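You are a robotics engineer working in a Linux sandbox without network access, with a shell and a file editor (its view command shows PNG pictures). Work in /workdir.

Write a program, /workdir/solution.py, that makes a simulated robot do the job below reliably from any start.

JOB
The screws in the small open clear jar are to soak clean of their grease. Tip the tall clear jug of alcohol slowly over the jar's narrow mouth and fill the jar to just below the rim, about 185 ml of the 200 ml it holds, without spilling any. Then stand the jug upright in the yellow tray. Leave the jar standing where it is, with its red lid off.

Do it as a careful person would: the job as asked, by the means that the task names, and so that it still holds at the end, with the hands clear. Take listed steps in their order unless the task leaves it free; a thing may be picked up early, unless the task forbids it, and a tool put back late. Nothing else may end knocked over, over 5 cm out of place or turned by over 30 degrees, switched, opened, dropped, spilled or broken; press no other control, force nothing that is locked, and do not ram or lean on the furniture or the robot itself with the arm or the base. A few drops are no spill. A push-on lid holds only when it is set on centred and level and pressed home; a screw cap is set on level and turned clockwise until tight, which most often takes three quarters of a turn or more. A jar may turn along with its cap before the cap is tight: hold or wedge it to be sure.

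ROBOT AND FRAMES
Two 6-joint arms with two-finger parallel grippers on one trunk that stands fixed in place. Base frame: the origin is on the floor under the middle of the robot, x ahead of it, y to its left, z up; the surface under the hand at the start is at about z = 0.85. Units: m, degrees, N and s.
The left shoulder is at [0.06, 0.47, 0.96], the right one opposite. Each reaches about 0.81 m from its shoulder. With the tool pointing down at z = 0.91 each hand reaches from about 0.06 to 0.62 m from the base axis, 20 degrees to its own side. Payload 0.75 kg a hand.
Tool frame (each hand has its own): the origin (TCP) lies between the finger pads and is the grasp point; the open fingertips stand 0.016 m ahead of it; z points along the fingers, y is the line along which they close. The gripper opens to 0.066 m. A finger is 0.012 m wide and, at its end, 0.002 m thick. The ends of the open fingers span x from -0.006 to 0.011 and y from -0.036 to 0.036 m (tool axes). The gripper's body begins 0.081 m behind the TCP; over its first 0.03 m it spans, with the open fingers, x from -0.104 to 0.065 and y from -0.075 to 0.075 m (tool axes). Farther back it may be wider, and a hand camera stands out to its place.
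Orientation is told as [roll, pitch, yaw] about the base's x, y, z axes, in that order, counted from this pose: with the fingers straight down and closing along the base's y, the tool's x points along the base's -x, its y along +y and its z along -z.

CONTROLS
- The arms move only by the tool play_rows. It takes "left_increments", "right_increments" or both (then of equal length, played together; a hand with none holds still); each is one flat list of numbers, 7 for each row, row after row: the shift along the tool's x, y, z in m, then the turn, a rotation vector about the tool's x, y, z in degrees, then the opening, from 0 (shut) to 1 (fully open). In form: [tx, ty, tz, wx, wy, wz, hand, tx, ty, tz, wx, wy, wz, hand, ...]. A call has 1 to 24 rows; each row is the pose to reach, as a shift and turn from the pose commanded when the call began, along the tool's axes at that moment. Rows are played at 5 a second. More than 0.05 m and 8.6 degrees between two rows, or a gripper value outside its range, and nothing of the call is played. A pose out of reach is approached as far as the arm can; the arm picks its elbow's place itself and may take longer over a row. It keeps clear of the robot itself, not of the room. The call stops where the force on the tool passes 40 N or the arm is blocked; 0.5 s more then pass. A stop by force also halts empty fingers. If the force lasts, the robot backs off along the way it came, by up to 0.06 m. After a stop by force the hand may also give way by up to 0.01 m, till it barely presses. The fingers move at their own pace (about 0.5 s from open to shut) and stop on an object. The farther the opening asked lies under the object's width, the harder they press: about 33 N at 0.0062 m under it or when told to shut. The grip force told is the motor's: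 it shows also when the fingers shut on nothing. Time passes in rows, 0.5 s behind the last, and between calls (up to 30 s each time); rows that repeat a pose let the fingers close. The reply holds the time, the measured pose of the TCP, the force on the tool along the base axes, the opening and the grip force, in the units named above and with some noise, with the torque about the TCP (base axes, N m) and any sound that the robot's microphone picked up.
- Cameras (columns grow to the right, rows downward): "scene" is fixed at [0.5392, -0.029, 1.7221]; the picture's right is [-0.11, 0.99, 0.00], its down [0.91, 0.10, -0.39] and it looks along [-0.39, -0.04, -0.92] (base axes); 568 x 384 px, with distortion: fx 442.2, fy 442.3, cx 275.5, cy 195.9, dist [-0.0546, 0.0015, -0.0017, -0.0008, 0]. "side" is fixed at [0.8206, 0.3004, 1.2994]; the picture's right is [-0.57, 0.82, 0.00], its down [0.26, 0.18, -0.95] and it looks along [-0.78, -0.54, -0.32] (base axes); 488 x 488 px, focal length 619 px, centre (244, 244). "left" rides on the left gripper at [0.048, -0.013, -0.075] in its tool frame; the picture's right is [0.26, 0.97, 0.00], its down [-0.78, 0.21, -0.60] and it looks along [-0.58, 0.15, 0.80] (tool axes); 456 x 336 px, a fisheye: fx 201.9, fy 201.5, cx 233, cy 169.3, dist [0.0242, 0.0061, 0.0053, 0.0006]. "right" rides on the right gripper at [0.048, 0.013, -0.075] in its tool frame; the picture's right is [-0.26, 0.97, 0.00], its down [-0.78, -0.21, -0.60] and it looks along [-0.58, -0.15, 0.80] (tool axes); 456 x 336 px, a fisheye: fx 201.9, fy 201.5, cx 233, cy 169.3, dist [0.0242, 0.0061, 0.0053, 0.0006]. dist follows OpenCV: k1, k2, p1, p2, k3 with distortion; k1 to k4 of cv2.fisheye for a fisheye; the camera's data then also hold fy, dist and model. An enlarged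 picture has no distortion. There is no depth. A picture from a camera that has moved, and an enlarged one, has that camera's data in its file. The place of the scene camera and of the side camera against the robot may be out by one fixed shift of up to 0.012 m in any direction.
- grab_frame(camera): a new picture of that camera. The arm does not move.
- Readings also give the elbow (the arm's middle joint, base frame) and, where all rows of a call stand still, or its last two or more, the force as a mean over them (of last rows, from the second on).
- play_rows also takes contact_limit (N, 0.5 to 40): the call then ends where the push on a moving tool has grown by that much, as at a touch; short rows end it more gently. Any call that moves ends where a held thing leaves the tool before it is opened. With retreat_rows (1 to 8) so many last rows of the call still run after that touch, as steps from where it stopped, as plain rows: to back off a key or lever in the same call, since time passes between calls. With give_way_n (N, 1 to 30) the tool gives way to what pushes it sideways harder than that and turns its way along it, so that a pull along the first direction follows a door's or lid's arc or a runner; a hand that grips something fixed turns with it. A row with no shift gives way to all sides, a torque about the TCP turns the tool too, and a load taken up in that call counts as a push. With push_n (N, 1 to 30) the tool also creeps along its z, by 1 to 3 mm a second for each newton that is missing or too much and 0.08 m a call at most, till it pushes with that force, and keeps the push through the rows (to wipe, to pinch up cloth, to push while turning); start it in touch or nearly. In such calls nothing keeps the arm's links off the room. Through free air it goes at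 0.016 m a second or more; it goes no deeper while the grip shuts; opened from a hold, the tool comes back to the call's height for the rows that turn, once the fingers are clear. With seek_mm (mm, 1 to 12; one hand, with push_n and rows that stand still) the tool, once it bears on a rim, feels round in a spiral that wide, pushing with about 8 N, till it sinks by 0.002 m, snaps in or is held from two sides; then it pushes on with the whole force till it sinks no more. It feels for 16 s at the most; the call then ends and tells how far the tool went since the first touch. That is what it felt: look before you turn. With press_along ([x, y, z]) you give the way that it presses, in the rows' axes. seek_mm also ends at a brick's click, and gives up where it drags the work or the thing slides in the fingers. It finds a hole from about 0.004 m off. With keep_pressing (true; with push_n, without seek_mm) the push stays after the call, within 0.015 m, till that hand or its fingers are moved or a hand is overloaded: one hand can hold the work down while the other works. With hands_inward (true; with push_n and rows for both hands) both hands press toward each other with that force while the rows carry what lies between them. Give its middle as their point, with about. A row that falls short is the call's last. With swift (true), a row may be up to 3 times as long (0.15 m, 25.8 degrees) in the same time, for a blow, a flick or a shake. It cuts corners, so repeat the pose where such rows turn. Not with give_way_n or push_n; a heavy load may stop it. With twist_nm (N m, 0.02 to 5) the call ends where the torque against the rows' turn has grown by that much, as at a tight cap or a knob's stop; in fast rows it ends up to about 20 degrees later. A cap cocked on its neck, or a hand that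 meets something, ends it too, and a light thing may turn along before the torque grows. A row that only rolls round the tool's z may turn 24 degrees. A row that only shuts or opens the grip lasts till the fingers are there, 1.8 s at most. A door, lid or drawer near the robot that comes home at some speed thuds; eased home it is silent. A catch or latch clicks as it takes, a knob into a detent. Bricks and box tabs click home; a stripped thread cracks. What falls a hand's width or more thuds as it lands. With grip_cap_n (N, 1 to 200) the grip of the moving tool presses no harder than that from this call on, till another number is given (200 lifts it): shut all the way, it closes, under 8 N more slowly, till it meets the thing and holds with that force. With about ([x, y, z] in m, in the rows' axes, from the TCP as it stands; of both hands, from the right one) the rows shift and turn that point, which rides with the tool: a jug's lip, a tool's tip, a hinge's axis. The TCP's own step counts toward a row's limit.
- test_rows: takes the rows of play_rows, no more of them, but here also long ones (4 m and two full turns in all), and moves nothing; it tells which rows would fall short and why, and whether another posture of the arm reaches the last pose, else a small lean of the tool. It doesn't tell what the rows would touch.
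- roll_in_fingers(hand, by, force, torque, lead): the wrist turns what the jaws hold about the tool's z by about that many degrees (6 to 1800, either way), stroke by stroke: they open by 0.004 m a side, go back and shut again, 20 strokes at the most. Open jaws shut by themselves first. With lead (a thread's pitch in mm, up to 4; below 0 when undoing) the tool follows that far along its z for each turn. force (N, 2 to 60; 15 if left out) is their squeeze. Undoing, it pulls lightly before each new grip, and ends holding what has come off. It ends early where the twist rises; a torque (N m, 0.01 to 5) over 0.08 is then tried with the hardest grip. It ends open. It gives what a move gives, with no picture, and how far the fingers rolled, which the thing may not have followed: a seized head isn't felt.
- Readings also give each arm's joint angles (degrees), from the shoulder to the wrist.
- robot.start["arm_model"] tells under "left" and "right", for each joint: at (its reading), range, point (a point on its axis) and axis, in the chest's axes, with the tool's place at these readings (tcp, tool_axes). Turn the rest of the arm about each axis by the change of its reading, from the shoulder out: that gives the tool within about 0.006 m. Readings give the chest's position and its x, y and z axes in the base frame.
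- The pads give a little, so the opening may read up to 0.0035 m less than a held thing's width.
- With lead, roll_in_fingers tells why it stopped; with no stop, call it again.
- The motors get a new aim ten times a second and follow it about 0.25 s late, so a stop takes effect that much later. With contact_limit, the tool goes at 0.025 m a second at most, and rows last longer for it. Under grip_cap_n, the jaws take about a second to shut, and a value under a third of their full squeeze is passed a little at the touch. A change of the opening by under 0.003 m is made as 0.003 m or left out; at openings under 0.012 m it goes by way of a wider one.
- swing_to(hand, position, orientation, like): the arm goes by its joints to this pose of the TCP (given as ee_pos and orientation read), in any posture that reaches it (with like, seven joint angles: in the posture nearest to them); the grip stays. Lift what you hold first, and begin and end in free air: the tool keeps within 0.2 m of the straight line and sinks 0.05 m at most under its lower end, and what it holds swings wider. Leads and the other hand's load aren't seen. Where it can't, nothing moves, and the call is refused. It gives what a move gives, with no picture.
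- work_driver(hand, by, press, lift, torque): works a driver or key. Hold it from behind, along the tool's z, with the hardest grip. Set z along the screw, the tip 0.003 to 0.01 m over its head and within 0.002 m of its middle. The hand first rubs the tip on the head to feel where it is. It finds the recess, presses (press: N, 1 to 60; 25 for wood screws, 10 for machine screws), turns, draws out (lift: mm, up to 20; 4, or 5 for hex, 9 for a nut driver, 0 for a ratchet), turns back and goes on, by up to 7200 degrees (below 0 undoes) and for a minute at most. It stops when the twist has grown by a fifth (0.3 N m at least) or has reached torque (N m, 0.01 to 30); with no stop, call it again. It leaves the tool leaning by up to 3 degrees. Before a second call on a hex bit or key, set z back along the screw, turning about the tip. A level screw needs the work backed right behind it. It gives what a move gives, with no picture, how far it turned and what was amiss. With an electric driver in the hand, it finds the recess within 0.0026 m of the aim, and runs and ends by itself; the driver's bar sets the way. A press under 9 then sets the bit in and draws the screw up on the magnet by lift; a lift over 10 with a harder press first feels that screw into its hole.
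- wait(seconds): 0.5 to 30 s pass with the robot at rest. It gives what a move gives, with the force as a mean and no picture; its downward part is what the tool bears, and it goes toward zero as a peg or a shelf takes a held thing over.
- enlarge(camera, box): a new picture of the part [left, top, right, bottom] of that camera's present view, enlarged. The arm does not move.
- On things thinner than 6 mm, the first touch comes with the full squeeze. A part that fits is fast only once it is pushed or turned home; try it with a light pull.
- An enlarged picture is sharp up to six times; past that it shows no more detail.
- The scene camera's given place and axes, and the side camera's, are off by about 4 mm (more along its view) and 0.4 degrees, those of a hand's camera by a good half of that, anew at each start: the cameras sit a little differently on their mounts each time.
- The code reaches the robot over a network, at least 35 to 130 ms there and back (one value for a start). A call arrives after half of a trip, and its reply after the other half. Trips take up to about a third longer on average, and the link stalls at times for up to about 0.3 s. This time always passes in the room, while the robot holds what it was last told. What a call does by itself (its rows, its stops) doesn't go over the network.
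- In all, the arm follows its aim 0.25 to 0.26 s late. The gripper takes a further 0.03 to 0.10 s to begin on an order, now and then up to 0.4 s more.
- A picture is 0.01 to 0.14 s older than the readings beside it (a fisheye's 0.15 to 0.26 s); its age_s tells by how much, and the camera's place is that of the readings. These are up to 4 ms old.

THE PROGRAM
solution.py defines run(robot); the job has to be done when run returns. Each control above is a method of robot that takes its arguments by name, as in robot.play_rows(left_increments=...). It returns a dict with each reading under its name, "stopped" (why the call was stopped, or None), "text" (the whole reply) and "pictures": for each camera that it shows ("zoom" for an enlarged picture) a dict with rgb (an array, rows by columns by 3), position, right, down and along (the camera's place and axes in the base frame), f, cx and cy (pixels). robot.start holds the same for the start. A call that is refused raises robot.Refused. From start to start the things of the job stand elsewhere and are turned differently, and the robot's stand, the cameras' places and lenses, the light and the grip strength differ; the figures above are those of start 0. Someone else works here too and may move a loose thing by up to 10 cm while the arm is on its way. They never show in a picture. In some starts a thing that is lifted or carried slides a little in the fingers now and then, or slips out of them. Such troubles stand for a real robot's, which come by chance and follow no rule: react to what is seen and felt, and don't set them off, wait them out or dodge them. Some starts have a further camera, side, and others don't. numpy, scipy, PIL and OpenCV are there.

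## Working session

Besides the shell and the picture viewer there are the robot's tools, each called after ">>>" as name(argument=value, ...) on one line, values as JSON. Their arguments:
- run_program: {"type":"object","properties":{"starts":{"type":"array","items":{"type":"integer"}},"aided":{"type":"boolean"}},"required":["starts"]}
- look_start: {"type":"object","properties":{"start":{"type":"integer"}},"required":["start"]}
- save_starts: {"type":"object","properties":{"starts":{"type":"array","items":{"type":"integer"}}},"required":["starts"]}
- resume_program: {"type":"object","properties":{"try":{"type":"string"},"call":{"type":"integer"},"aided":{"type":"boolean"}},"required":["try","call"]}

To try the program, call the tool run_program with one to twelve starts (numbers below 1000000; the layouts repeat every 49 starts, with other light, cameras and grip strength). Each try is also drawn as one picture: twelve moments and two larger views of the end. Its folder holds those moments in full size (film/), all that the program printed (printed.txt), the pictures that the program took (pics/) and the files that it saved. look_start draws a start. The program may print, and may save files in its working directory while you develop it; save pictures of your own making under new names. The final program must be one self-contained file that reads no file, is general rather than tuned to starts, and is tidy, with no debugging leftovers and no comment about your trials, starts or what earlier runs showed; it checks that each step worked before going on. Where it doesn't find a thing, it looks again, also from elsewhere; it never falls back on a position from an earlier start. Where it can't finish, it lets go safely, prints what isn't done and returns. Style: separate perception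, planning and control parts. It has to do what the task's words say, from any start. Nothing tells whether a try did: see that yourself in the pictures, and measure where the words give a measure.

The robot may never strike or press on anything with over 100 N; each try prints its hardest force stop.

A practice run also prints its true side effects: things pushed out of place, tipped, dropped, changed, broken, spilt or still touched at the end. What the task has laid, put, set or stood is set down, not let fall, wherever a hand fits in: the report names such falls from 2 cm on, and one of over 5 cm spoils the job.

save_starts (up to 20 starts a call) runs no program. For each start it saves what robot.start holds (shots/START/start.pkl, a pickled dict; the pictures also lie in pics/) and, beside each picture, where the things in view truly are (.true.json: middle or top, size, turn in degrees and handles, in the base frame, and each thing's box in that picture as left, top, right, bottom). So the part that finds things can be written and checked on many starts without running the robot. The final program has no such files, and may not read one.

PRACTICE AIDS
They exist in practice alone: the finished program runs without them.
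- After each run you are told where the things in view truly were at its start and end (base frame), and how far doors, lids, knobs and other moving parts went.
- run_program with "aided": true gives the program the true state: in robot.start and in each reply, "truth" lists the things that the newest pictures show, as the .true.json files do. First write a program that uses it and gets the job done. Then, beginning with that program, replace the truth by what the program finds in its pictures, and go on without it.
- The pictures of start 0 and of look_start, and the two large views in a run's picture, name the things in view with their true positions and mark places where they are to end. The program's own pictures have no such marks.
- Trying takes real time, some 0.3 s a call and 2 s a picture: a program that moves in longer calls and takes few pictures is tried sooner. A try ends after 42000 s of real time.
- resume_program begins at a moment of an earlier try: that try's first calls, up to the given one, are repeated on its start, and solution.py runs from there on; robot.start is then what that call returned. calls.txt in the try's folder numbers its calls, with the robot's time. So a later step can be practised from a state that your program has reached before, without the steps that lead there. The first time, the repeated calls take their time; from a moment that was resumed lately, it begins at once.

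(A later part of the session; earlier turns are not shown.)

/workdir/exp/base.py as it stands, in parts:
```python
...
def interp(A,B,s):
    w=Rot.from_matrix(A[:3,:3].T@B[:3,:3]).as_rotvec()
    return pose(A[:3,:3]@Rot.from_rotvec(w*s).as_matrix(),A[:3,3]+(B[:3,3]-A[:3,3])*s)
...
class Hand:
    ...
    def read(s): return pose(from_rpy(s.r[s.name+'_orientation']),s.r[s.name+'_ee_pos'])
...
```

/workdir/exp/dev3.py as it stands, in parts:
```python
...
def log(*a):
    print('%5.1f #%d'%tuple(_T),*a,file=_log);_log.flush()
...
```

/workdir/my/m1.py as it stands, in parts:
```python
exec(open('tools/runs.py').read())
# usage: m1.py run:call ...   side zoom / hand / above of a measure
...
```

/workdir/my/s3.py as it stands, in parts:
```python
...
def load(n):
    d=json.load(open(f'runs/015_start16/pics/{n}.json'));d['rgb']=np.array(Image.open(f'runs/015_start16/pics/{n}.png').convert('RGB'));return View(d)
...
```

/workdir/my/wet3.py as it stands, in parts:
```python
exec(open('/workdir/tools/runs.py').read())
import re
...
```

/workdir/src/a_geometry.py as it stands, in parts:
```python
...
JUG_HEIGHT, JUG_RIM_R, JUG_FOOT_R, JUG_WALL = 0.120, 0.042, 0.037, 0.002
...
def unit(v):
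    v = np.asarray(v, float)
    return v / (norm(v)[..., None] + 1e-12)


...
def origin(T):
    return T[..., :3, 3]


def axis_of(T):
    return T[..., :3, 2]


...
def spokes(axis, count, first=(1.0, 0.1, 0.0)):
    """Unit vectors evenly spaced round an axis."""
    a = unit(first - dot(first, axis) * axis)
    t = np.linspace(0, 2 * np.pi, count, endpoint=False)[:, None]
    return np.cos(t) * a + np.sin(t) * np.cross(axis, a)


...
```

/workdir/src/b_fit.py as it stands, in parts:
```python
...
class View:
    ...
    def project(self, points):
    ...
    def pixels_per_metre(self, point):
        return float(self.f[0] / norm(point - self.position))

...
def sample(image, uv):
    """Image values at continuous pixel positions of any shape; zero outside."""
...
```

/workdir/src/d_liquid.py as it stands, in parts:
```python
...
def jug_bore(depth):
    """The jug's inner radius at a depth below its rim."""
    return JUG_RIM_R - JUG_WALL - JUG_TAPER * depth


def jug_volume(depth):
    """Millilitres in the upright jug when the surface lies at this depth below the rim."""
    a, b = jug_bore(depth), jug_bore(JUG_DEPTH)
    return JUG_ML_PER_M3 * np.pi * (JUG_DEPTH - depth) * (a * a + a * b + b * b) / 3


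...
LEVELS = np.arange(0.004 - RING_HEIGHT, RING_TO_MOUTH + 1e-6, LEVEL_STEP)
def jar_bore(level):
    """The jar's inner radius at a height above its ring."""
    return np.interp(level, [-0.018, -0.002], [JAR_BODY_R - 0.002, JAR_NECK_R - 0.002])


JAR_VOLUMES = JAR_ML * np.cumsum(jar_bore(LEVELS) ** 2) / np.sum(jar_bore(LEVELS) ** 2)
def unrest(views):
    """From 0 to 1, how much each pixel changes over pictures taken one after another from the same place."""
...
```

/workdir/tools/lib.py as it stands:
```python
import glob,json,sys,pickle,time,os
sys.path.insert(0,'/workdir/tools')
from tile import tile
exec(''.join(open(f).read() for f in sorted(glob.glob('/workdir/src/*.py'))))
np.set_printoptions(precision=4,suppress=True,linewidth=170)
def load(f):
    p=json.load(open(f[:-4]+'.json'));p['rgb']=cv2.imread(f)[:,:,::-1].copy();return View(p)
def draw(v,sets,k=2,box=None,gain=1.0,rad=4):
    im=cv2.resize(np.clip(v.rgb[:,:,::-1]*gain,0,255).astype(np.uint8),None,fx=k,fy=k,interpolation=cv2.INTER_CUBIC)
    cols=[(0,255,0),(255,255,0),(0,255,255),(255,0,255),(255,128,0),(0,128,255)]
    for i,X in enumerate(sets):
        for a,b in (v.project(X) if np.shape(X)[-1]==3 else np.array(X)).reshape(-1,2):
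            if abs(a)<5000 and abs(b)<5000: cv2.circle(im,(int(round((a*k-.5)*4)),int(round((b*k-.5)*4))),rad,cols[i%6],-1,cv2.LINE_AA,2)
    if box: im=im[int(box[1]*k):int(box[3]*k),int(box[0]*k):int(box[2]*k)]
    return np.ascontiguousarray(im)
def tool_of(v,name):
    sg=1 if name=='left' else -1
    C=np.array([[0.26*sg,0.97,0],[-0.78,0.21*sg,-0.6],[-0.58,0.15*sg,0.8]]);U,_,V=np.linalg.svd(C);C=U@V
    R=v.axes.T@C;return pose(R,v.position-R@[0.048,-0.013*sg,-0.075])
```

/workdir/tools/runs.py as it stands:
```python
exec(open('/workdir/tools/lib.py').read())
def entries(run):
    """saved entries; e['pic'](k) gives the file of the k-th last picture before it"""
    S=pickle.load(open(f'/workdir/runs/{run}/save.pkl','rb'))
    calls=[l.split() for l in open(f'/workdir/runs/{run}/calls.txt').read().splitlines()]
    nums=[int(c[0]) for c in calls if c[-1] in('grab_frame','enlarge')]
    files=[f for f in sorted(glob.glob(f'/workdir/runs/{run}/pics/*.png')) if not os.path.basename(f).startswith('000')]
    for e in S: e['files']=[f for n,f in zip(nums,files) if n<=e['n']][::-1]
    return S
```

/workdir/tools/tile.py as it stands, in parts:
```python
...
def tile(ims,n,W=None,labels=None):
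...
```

View /workdir/my/a.png

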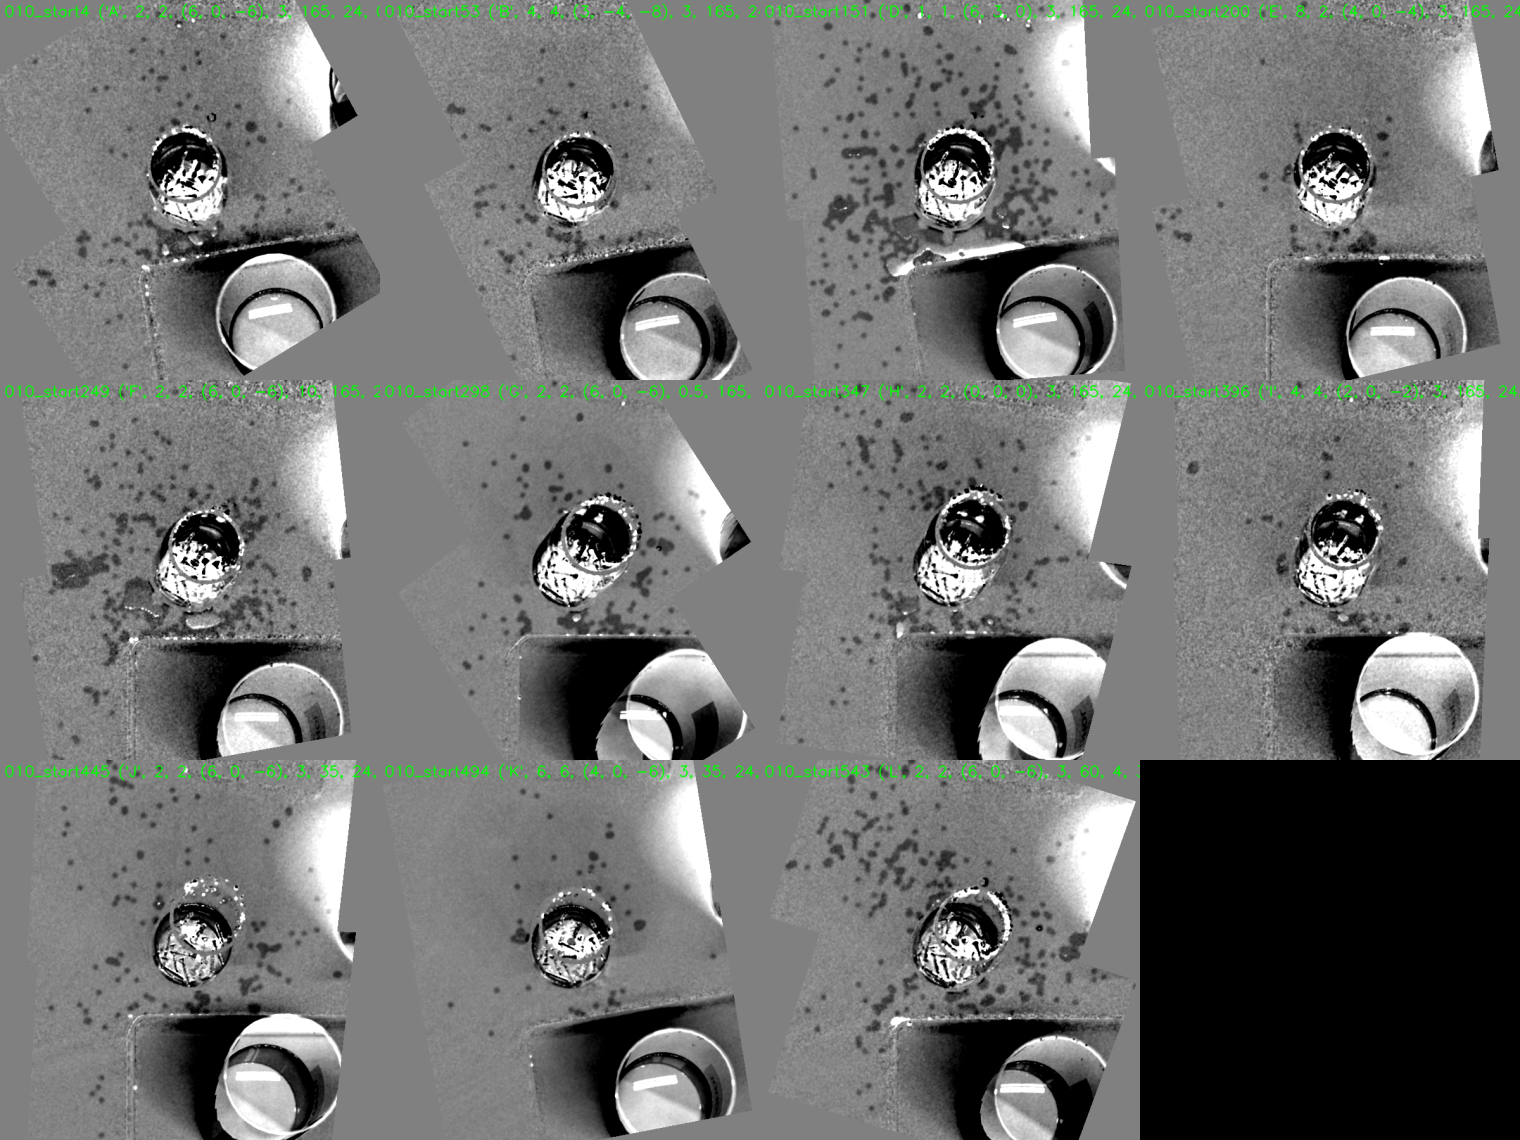

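```bash
cd /workdir; cat > my/s4.py <<'E'
import re,glob,numpy as np
R=[]
for f in sorted(glob.glob('runs/01[1256]_start*/log.txt')):
    if '015_start28' in f: continue
    L=open(f).read().splitlines();row=None;V=[]
    for l in L:
        if 'jug_surface' in l: V.append(re.search(r'V (\d+) score (\S+)',l).groups())
        if 'take_places yaw' in l:
            row=dict(arm=[],obs=[],tr=[],bel=[],eye=l[l.index('eye')+4:l.rindex('(')],skew=re.search(r'skew (\S+)',l)[1],V=V[:])
        if ' track ' in l:
            m=re.search(r'tilt (\S+) (\d+)? ',l);arm=float(m[1]);tr=float(m[2]) if m[2] else np.nan
        if ' measure ' in l and row is not None:
            n=[list(map(float,x.split())) for x in re.findall(r'\[([^\]]*)\]',l)]
            if len(n)==3: row['obs'].append(n[1][3]-arm);row['tr'].append(tr-arm);row['bel'].append(n[2][3]-arm)
        if 'plan_portion' in l and row: row['Vp']=re.search(r'V (\d+)',l)[1]
        if 'jar_content' in l and row:
            e,s=map(int,re.findall(r'(?:expected|seen) (\d+)',l))
            R.append((np.mean(row['tr']),np.mean(row['obs']),row['bel'][-1],(s-e)/10.0))
            print(f[5:-8].ljust(13),'true-arm %4.1f obs-arm %4.1f bel-arm %4.1f flow-arm %4.1f'%(*R[-1][:3],R[-1][2]+R[-1][3]),'eye',row['eye'],'sk',row['skew'],'V',row['Vp'],' '.join(f'{a}/{b[1:]}' for a,b in row['V'][-4:]))
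            break
R=np.array(R);ok=~np.isnan(R[:,0]);T=R[ok]
print('arm err',T[:,0].mean(),T[:,0].std(),'obs err',(T[:,0]-T[:,1]).mean(),(T[:,0]-T[:,1]).std(),'bel',(T[:,0]-T[:,2]).std())
for w in (0,.3,.5,.7,1): print(w,np.std(T[:,0]-w*T[:,1]).round(2),np.mean(R[:,2]+R[:,3]-w*R[:,1]).round(2),np.std(R[:,2]+R[:,3]-w*R[:,1]).round(2))
E
python my/s4.py
```

```text
Traceback (most recent call last):
  File "/workdir/my/s4.py", line 9, in <module>
    row=dict(arm=[],obs=[],tr=[],bel=[],eye=l[l.index('eye')+4:l.rindex('(')],skew=re.search(r'skew (\S+)',l)[1],V=V[:])
                                                                                   ~~~~~~~~~~~~~~~~~~~~~~~~~~^^^
TypeError: 'NoneType' object is not subscriptable
```

```bash
cd /workdir; sed -i "s/skew=re.search(r'skew (\\\\S+)',l)\[1\]/skew=re.findall(r'skew (\\\\S+)',l)/" my/s4.py; python my/s4.py | tr -d "[]'"
```

```text
011_start0    true-arm -0.3 obs-arm  0.4 bel-arm  0.5 flow-arm  0.4 eye 117 0.24  sk  V 291 291/.48 294/.43
011_start1    true-arm  0.5 obs-arm  0.9 bel-arm  1.2 flow-arm  1.8 eye 118 0.39  sk  V 239 246/.21 230/.55 239/.32 239/.24
011_start102  true-arm -0.2 obs-arm -0.3 bel-arm -0.3 flow-arm  0.2 eye -96 0.33  sk  V 301 301/.45 296/.34
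011_start12   true-arm  0.5 obs-arm  0.4 bel-arm  0.4 flow-arm  0.4 eye 106 0.27  sk  V 282 277/.03 272/.52 282/.37 279/.22
011_start20   true-arm -1.2 obs-arm -0.9 bel-arm -0.9 flow-arm -4.3 eye 114 0.24  sk  V 249 242/.22 249/.30
011_start21   true-arm  0.3 obs-arm  0.1 bel-arm  0.3 flow-arm  0.6 eye -113 0.32  sk  V 249 251/.30 249/.34
011_start25   true-arm  0.3 obs-arm  0.9 bel-arm  0.6 flow-arm -2.2 eye 116 0.24  sk  V 275 275/.47 275/.47
011_start3    true-arm -0.1 obs-arm -0.2 bel-arm  0.0 flow-arm  0.0 eye -115 0.23  sk  V 291 282/.37 284/.41 291/.69 289/.63
011_start4    true-arm -0.1 obs-arm -0.3 bel-arm -0.3 flow-arm  0.3 eye -96 0.29  sk  V 267 272/.41 267/.49
011_start494  true-arm  0.3 obs-arm  0.3 bel-arm  0.2 flow-arm  0.4 eye -96 0.33  sk  V 242 258/.28 242/.58
011_start9    true-arm -0.3 obs-arm -1.0 bel-arm -1.0 flow-arm  0.4 eye 98 0.28  sk  V 286 286/.38 294/.34
012_start0    true-arm -0.1 obs-arm -0.2 bel-arm -0.3 flow-arm  1.7 eye 102 0.24  sk -35 V 286 286/.35 286/.38
012_start1    true-arm  0.6 obs-arm  0.6 bel-arm  0.6 flow-arm  3.2 eye -106 0.32  sk -35 V 228 235/.38 228/.45
012_start14   true-arm  0.6 obs-arm -0.3 bel-arm -0.4 flow-arm  0.8 eye 98 0.31  sk 0 V 230 237/.32 242/.23 239/.11 230/.49
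012_start2    true-arm -0.2 obs-arm -0.2 bel-arm -0.3 flow-arm -0.3 eye -88 0.24  sk 50 V 270 279/.41 270/.57
012_start20   true-arm -0.3 obs-arm -0.3 bel-arm -0.3 flow-arm -1.3 eye -117 0.27  sk -20 V 237 249/.24 237/.64
012_start21   true-arm  0.5 obs-arm -0.6 bel-arm -0.4 flow-arm  1.4 eye -98 0.36  sk -35 V 249 258/.44 249/.68
012_start25   true-arm  0.9 obs-arm  1.0 bel-arm  1.0 flow-arm  4.4 eye -114 0.33  sk -35 V 263 270/.34 263/.34
012_start27   true-arm  0.8 obs-arm  0.5 bel-arm  0.5 flow-arm  0.4 eye -103 0.35  sk -35 V 298 298/.26 298/.30
012_start38   true-arm  1.1 obs-arm  0.3 bel-arm  0.3 flow-arm  1.4 eye 69 0.24  sk -50 V 318 310/.56 313/.58 318/.32 323/.14
012_start4    true-arm  0.1 obs-arm -0.1 bel-arm -0.1 flow-arm  0.5 eye -97 0.29  sk 0 V 263 282/.35 265/.49 284/.40 263/.43
012_start7    true-arm  0.2 obs-arm -0.3 bel-arm -0.3 flow-arm -0.4 eye 78 0.30  sk 0 V 318 318/.33 327/.21 318/.31 330/.23
015_start1    true-arm  0.5 obs-arm  0.7 bel-arm  0.8 flow-arm  1.5 eye -121 0.32  sk -20 V 239 235/.43 232/.22
015_start11   true-arm -0.2 obs-arm  0.9 bel-arm  1.0 flow-arm -0.3 eye 115 0.33  sk 0 V 296 291/.31 291/.31 294/.38 291/.41
015_start14   true-arm  0.3 obs-arm -0.4 bel-arm -0.5 flow-arm  0.4 eye 99 0.30  sk 0 V 234 237/.44 242/.35 239/.18 230/.53
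015_start16   true-arm  0.3 obs-arm  0.3 bel-arm  0.4 flow-arm -0.0 eye -118 0.36  sk -35 V 282 279/.46 277/.29
015_start21   true-arm  0.5 obs-arm  0.3 bel-arm  0.5 flow-arm  0.2 eye -113 0.32  sk -20 V 258 256/.40 253/.41
015_start24   true-arm -0.3 obs-arm -0.3 bel-arm -0.3 flow-arm -0.1 eye -112 0.33  sk -50 V 318 313/.55 315/.53
015_start25   true-arm  1.5 obs-arm  1.1 bel-arm  1.2 flow-arm  3.2 eye -113 0.34  sk -50 V 270 267/.34 265/.34
015_start30   true-arm -1.1 obs-arm -2.6 bel-arm -2.1 flow-arm -3.2 eye 129 0.28  sk -35 V 258 256/.43 253/.50
015_start37   true-arm -0.9 obs-arm -1.2 bel-arm -1.4 flow-arm -1.5 eye 100 0.27  sk 0 V 250 253/.39 253/.43 260/.18 246/.52
015_start38   true-arm  0.1 obs-arm  0.3 bel-arm  0.2 flow-arm  0.5 eye 76 0.31  sk 0 V 312 310/.54 310/.52 308/.39 50/.17
015_start5    true-arm -0.1 obs-arm -0.0 bel-arm  0.0 flow-arm  0.8 eye 105 0.31  sk 0 V 269 275/.20 265/.50
016_start10   true-arm  nan obs-arm  0.4 bel-arm  0.3 flow-arm -0.0 eye 103 0.31  sk 0 V 318 310/.54 315/.54 323/.39 306/.29
016_start13   true-arm  nan obs-arm -0.6 bel-arm -0.5 flow-arm -0.7 eye -103 0.30  sk 0 V 246 249/.15 246/.69 246/.14 242/.71
016_start17   true-arm  nan obs-arm -1.6 bel-arm -1.5 flow-arm  3.7 eye 113 0.36  sk 0 V 232 382/.06 223/.44 244/.20 228/.51
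016_start18   true-arm  nan obs-arm  0.9 bel-arm  0.9 flow-arm  2.1 eye -82 0.23  sk 35 V 298 296/.24 291/.26
016_start22   true-arm  nan obs-arm  0.9 bel-arm  1.3 flow-arm  1.2 eye 116 0.40  sk 0 V 267 301/.23 95/.17 272/.19 263/.39
016_start23   true-arm  nan obs-arm  0.3 bel-arm  0.3 flow-arm -0.0 eye 101 0.32  sk 0 V 314 306/.41 313/.12 310/.34 48/.13
016_start26   true-arm  nan obs-arm  0.4 bel-arm  0.4 flow-arm  0.5 eye -102 0.28  sk 0 V 324 323/.31 318/.31
016_start29   true-arm  nan obs-arm -0.1 bel-arm -0.1 flow-arm -1.1 eye -114 0.32  sk -50 V 323 318/.50 320/.47
016_start32   true-arm  nan obs-arm  0.8 bel-arm  0.9 flow-arm  2.2 eye -111 0.33  sk -50 V 310 306/.61 306/.53
016_start33   true-arm  nan obs-arm -4.7 bel-arm -4.6 flow-arm -0.3 eye 115 0.28  sk -35 V 271 270/.40 265/.28
016_start8    true-arm  nan obs-arm -0.5 bel-arm -0.6 flow-arm -0.9 eye 98 0.28  sk 0 V 327 320/.59 318/.51 323/.43 325/.22
arm err 0.13535353535353528 0.5649671122956775 obs err 0.14242424242424254 0.510645773715647 bel 0.5008186339910268
0 0.56 0.41 1.6
0.3 0.43 0.44 1.52
0.5 0.39 0.45 1.49
0.7 0.41 0.47 1.49
1 0.51 0.5 1.54
```

```bash
cd /workdir; grep jug_surface runs/016_start17/log.txt | cut -c1-60; cat > my/m2.py <<'E'
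exec(open('tools/runs.py').read())
ims=[];labs=[]
for a in sys.argv[1:]:
    run,ks=a.split(':');S=[e for e in entries(run.replace('_','_start')) if e['kind']=='surface']
    for k in ks.split(','):
        e=S[int(k)];v=load(e['files'][0]);jug=e['jug'];d=e['r'][0]
        c=v.project(origin(jug)-0.03*axis_of(jug));h=1.45*JUG_RIM_R*v.pixels_per_metre(origin(jug))+6
        box=[max(c[0]-h,0),max(c[1]-h,0),c[0]+h,c[1]+h]
        s=spokes(axis_of(jug),20)
        ims.append(draw(v,[origin(jug)-d*axis_of(jug)+jug_bore(d)*s,origin(jug)+JUG_RIM_R*s],4,box=box,gain=190/np.percentile(v.rgb,85),rad=5));labs.append('%s %s V%.0f %.2f'%(run,k,jug_volume(d),e['r'][1]))
cv2.imwrite('my/a.png',tile(ims,4,400,labs))
E
python my/m2.py 016_17:0,1,4,5 015_25:0,1 012_1:0,1 016_22:2,3 016_26:0,1
```

```text
 17.5 #10 jug_surface 63.0 V 232 score 0.33 (0.01s)
 20.3 #12 jug_surface 64.0 V 228 score 0.33 (0.01s)
 62.0 #47 jug_surface 32.0 V 382 score 0.06 (0.01s)
 63.9 #49 jug_surface 65.0 V 223 score 0.44 (0.01s)
 99.7 #83 jug_surface 60.5 V 244 score 0.20 (0.01s)
101.8 #85 jug_surface 64.0 V 228 score 0.51 (0.01s)
```

View /workdir/my/a.png

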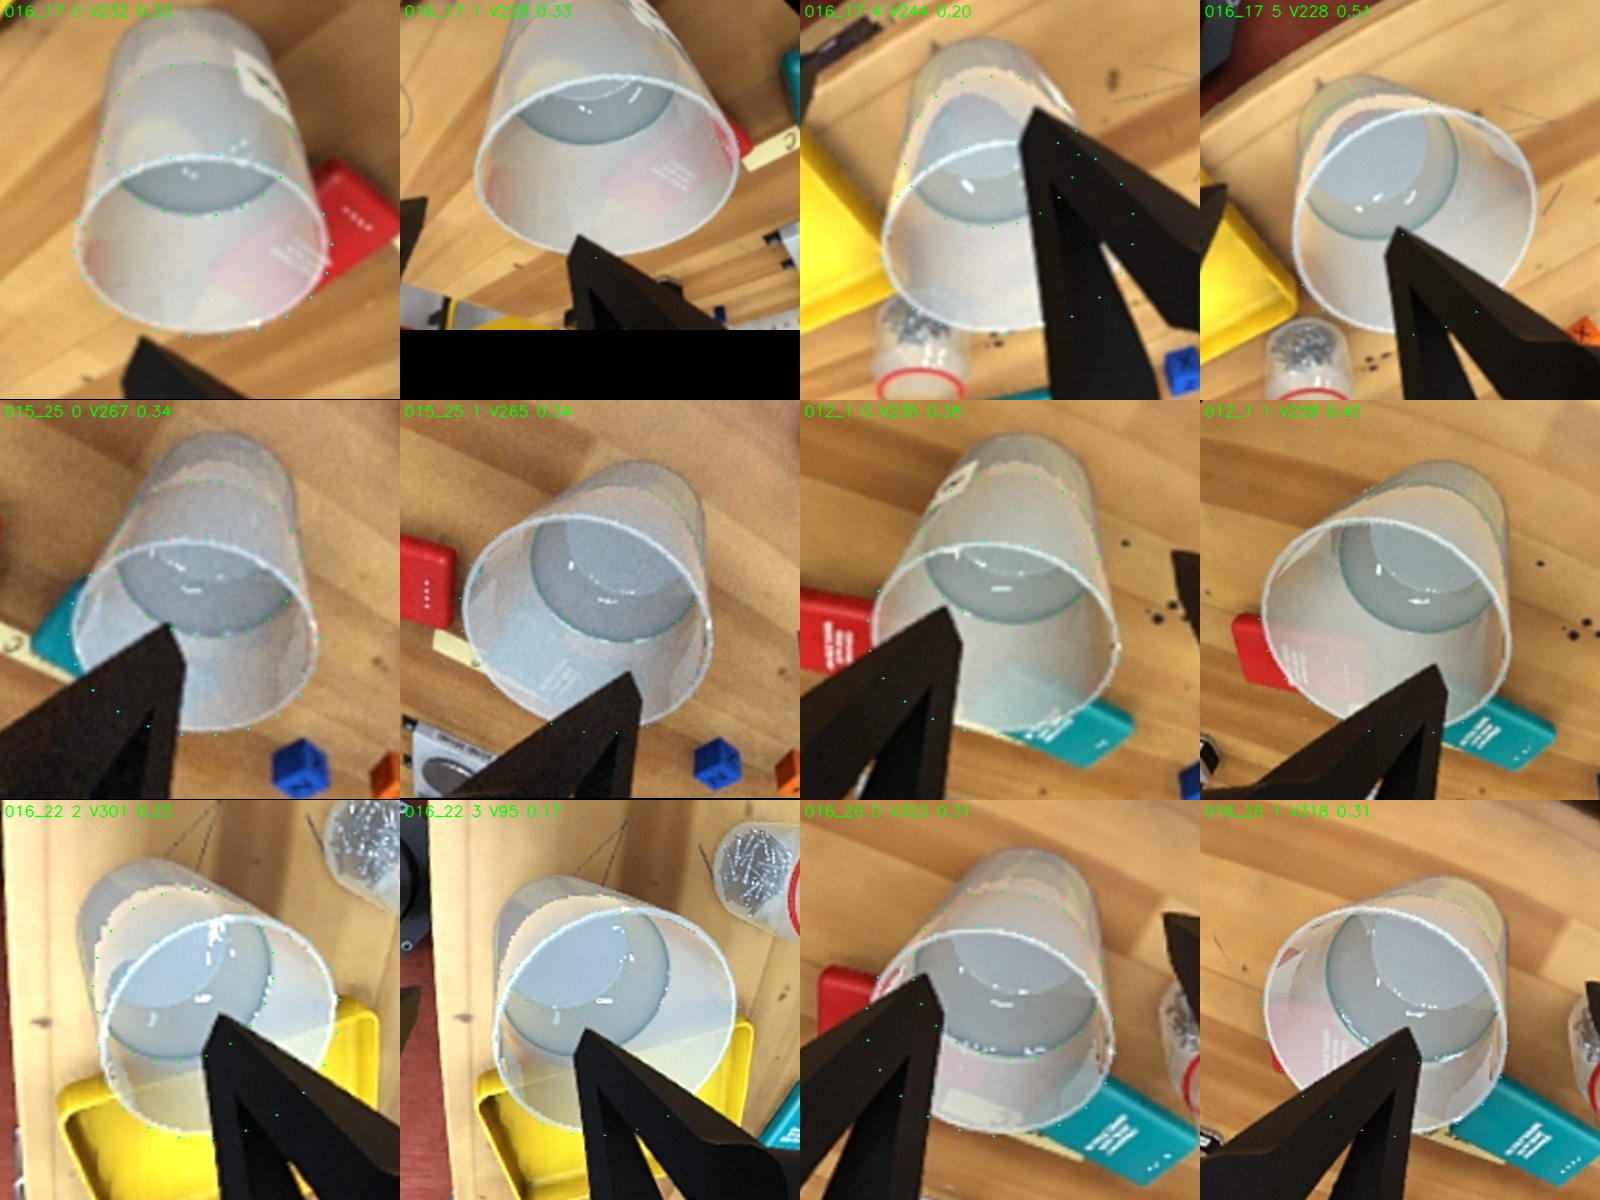

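```bash
cd /workdir; cat > my/m3.py <<'E'
exec(open('/workdir/tools/runs.py').read())
def rect(v,img,ring,k,x=0.04,lo=-0.05,hi=0.026):
    up=axis_of(ring);side=unit(np.cross(up,v.position-origin(ring)))
    xs=np.arange(-x,x,0.001/k);zs=np.arange(hi,lo,-0.001/k)
    return sample(img,v.project(origin(ring)+zs[:,None,None]*up+xs[None,:,None]*side))
ims=[];labs=[];k=4
for a in sys.argv[1:]:
  run,i=a.split(':');l=[e for e in entries(run.replace('_','_start')) if e['kind']=='level'][int(i)]
  vs=[load(f) for f in l['files'][:4]];v=vs[0];ring=l['ring']
  im=rect(v,v.rgb,ring,k);im=np.clip(im[:,:,::-1]*170/np.percentile(im,80),0,255).astype(np.uint8).copy()
  u=cv2.cvtColor(np.uint8(255*rect(v,unrest(vs),ring,k)),cv2.COLOR_GRAY2BGR)
  for m in (im,u):
    for ml,c in ((l['result'][0],(255,255,0)),(l['expected'],(0,0,255))):
      z=np.interp(ml,JAR_VOLUMES,LEVELS);y=int((26-z*1000)*k);r=jar_bore(z)*1000
      for s in(-1,1): cv2.line(m,(int((40+s*(r+1))*k),y),(int((40+s*(r+8))*k),y),c,1)
  ims+=[im,u];labs+=[a+' %.0f exp %.0f'%(l['result'][0],l['expected']),'']
cv2.imwrite('my/a.png',tile(ims,6,270,labs))
E
python my/m3.py 016_17:0 016_17:1 016_33:0 016_33:1 016_33:2 016_33:3 015_25:0 016_32:1 016_29:0
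```

```text
(no output)
```

View /workdir/my/a.png

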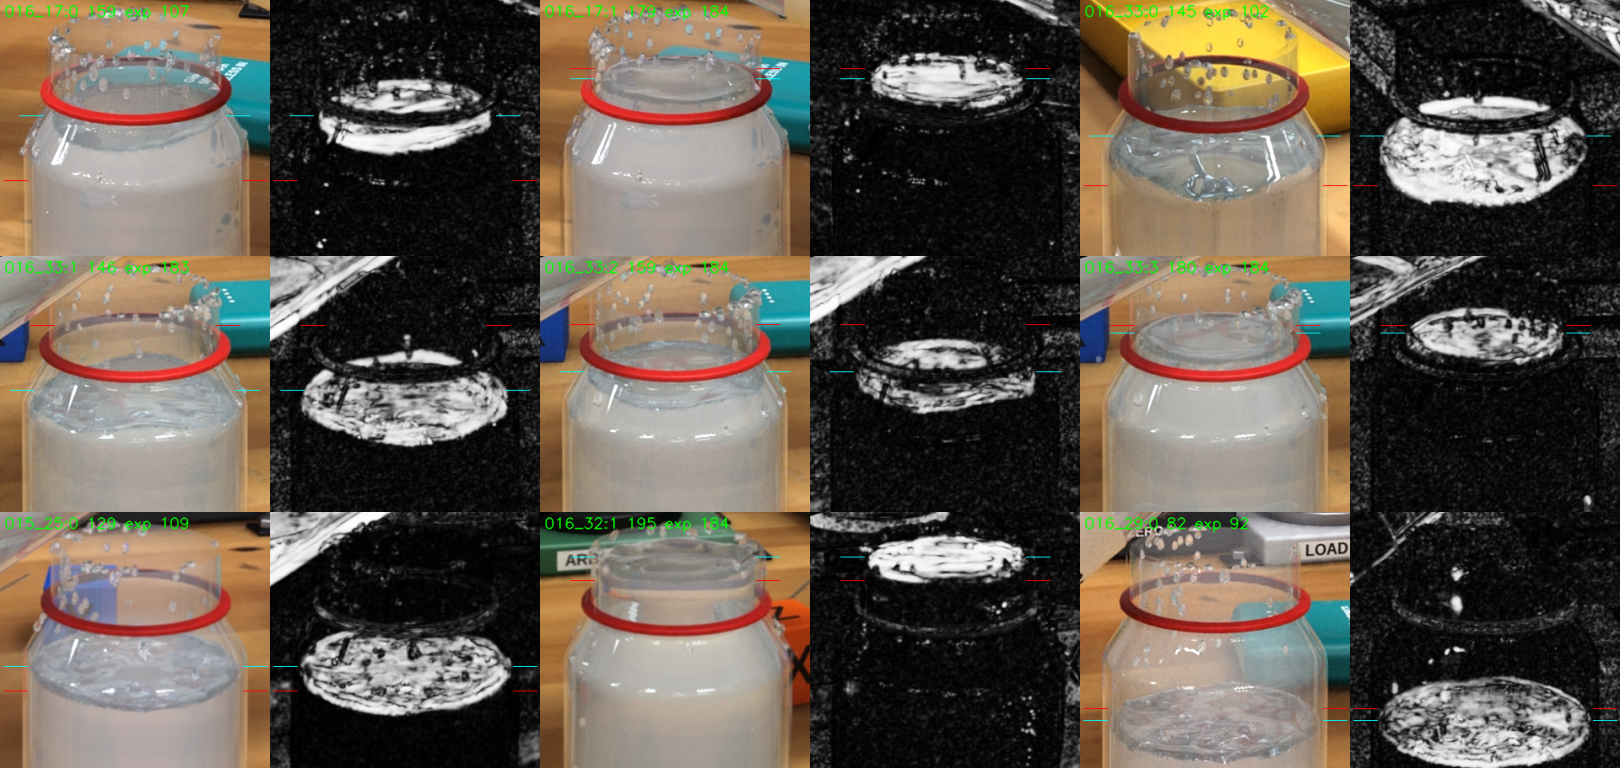

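```bash
cd /workdir; python my/m1.py 016_17:189 016_17:199 016_33:47; sed -n '/#176 /,/#199 /p' runs/016_start17/log.txt | grep -E "track|follow|search" | cut -c1-130; grep reach_for runs/016_start17/log.txt
```

```text
231.4 #177 follow left n 9 err [ 1.2  1.4 -1. ] 0.3 ease 18 z 1.0314 F 3 (0.05s)
231.4 #178 track centre [  2.7  41.8 -13.3] axis [ 0.031  0.034 -0.999] depth 14.8 q 0.55 gap 0.0026 tilt 51.3  (0.05s)
231.4 #179 track centre [  2.7  41.8 -13.1] axis [ 0.031  0.035 -0.999] depth 14.6 q 0.55 gap 0.0026 tilt 51.3  (0.05s)
234.8 #182 follow left n 10 err [ 1.3  0.3 -0.1] 0.3 ease 44 z 1.0093 F 21 (0.14s)
234.8 #183 track centre [  2.7  41.8 -12.9] axis [ 0.029  0.034 -0.999] depth 14.4 q 0.54 gap 0.0026 tilt 54.0  (0.05s)
237.2 #186 follow left n 5 err [-0.5 -0.5  0. ] 0.3 ease 53 z 1.0012 F 4 (0.08s)
237.2 #187 track centre [  2.6  42.  -12.6] axis [ 0.03   0.035 -0.999] depth 14.2 q 0.54 gap 0.0026 tilt 56.2  (0.05s)
243.4 #190 follow left n 24 err [-1.  -0.7  2.2] 0.3 ease 53 z 1.0111 F 9 (0.57s)
243.4 #195 track centre [  3.   42.2 -13.1] axis [ 0.035  0.033 -0.999] depth 14.6 q 0.54 gap 0.0024 tilt 64.7  (0.07s)
243.4 #197 track centre [  3.   42.2 -13.1] axis [ 0.035  0.033 -0.999] depth 14.6 q 0.54 gap 0.0024 tilt 64.7  (0.05s)
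 20.3 #12 reach_for offset [  2.8 -12.7   1.7] up [-0.1083 -0.0212  0.9939] V 234 (0.33s)
 63.9 #49 reach_for offset [10.  -5.7  2.3] up [-0.1108 -0.0167  0.9937] V 227 (0.31s)
101.8 #85 reach_for offset [ 9.8 -5.9  2.3] up [-0.1075 -0.0149  0.9941] V 232 (0.31s)
```

View /workdir/my/a.png

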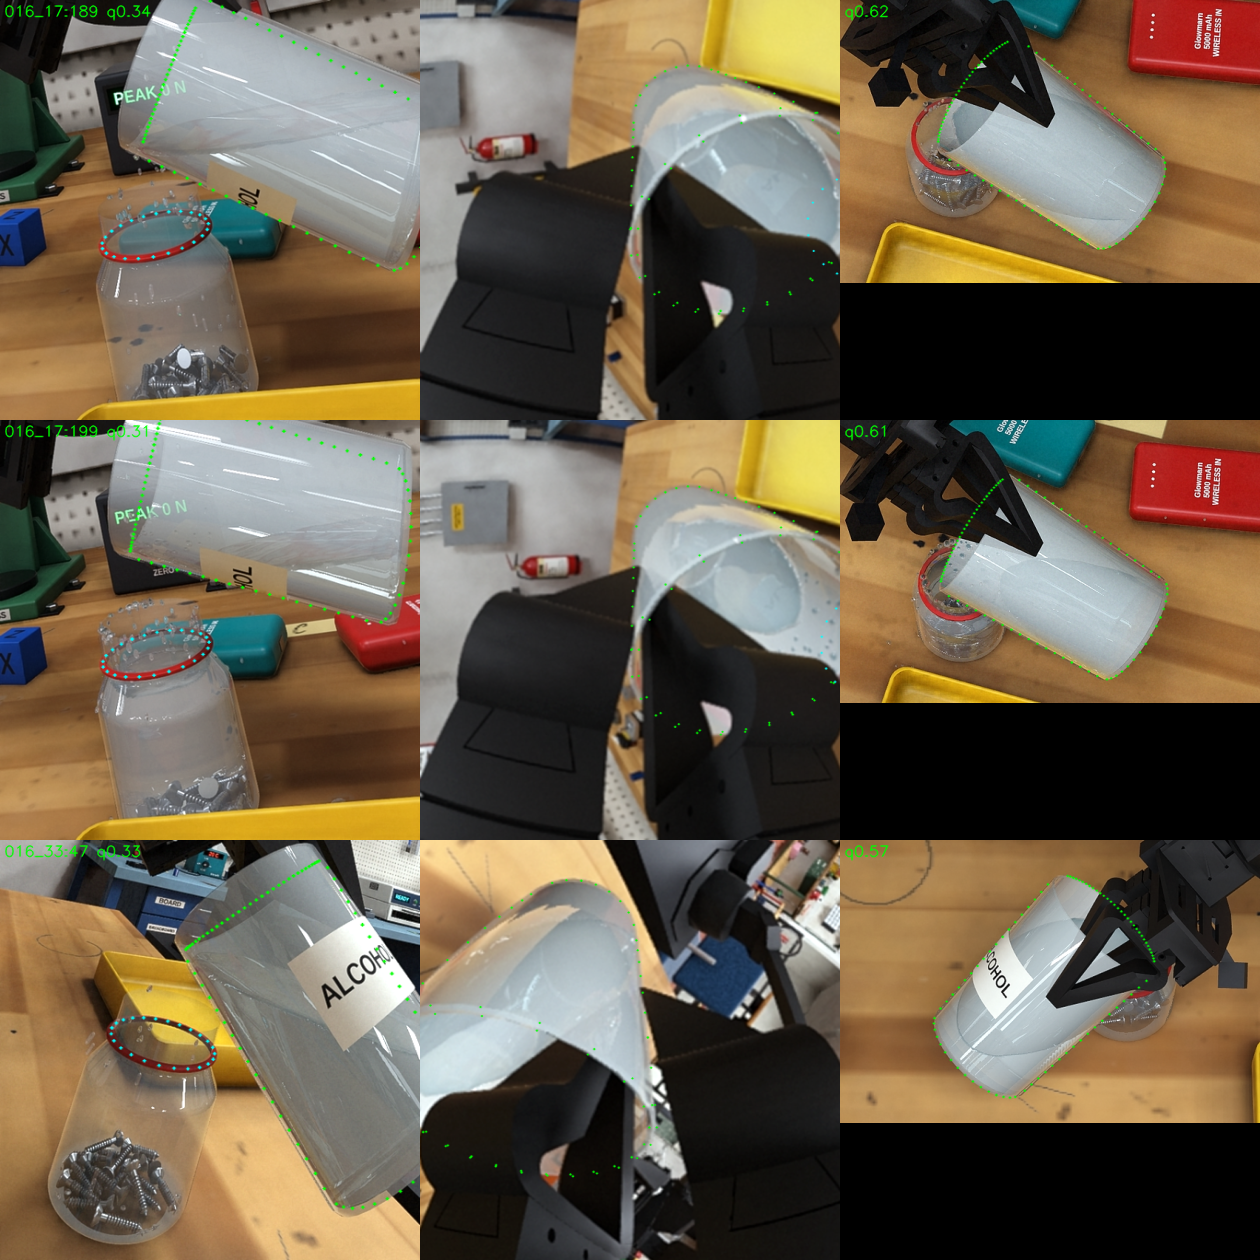

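```bash
cd /workdir; ls; ls src; wc -l src/*; cp -r src old/src_016 2>/dev/null; cat tools/build.sh; cat tools/ed.py
```

```text
exp
my
old
pics
runs
shots
solution.py
src
start0
tools
a_geometry.py
b_fit.py
c_bench.py
d_liquid.py
e_kinematics.py
f_plan.py
g_arm.py
h_survey.py
i_carry.py
j_pour.py
k_job.py
  141 src/a_geometry.py
  253 src/b_fit.py
  122 src/c_bench.py
   91 src/d_liquid.py
   98 src/e_kinematics.py
  397 src/f_plan.py
  137 src/g_arm.py
   65 src/h_survey.py
  206 src/i_carry.py
  239 src/j_pour.py
   93 src/k_job.py
 1842 total
#!/bin/bash
# usage: build.sh [extra files]
cd /workdir; python - "$@" <<'P'
import sys,glob
parts=[open(f).read().strip('\n') for f in sorted(glob.glob('src/*.py'))+sys.argv[1:]]
open('solution.py','w').write('\n\n\n'.join(parts)+'\n')
compile(open('solution.py').read(),'solution.py','exec')
P
def sub(f,a,b):
    s=open(f).read();assert s.count(a)==1,(f,a,s.count(a));open(f,'w').write(s.replace(a,b))
def between(f,a,b,new):
    s=open(f).read();assert s.count(a)==1,(f,a,s.count(a));i=s.index(a);j=s.index(b,i) if b else len(s);open(f,'w').write(s[:i]+new+s[j:])
```

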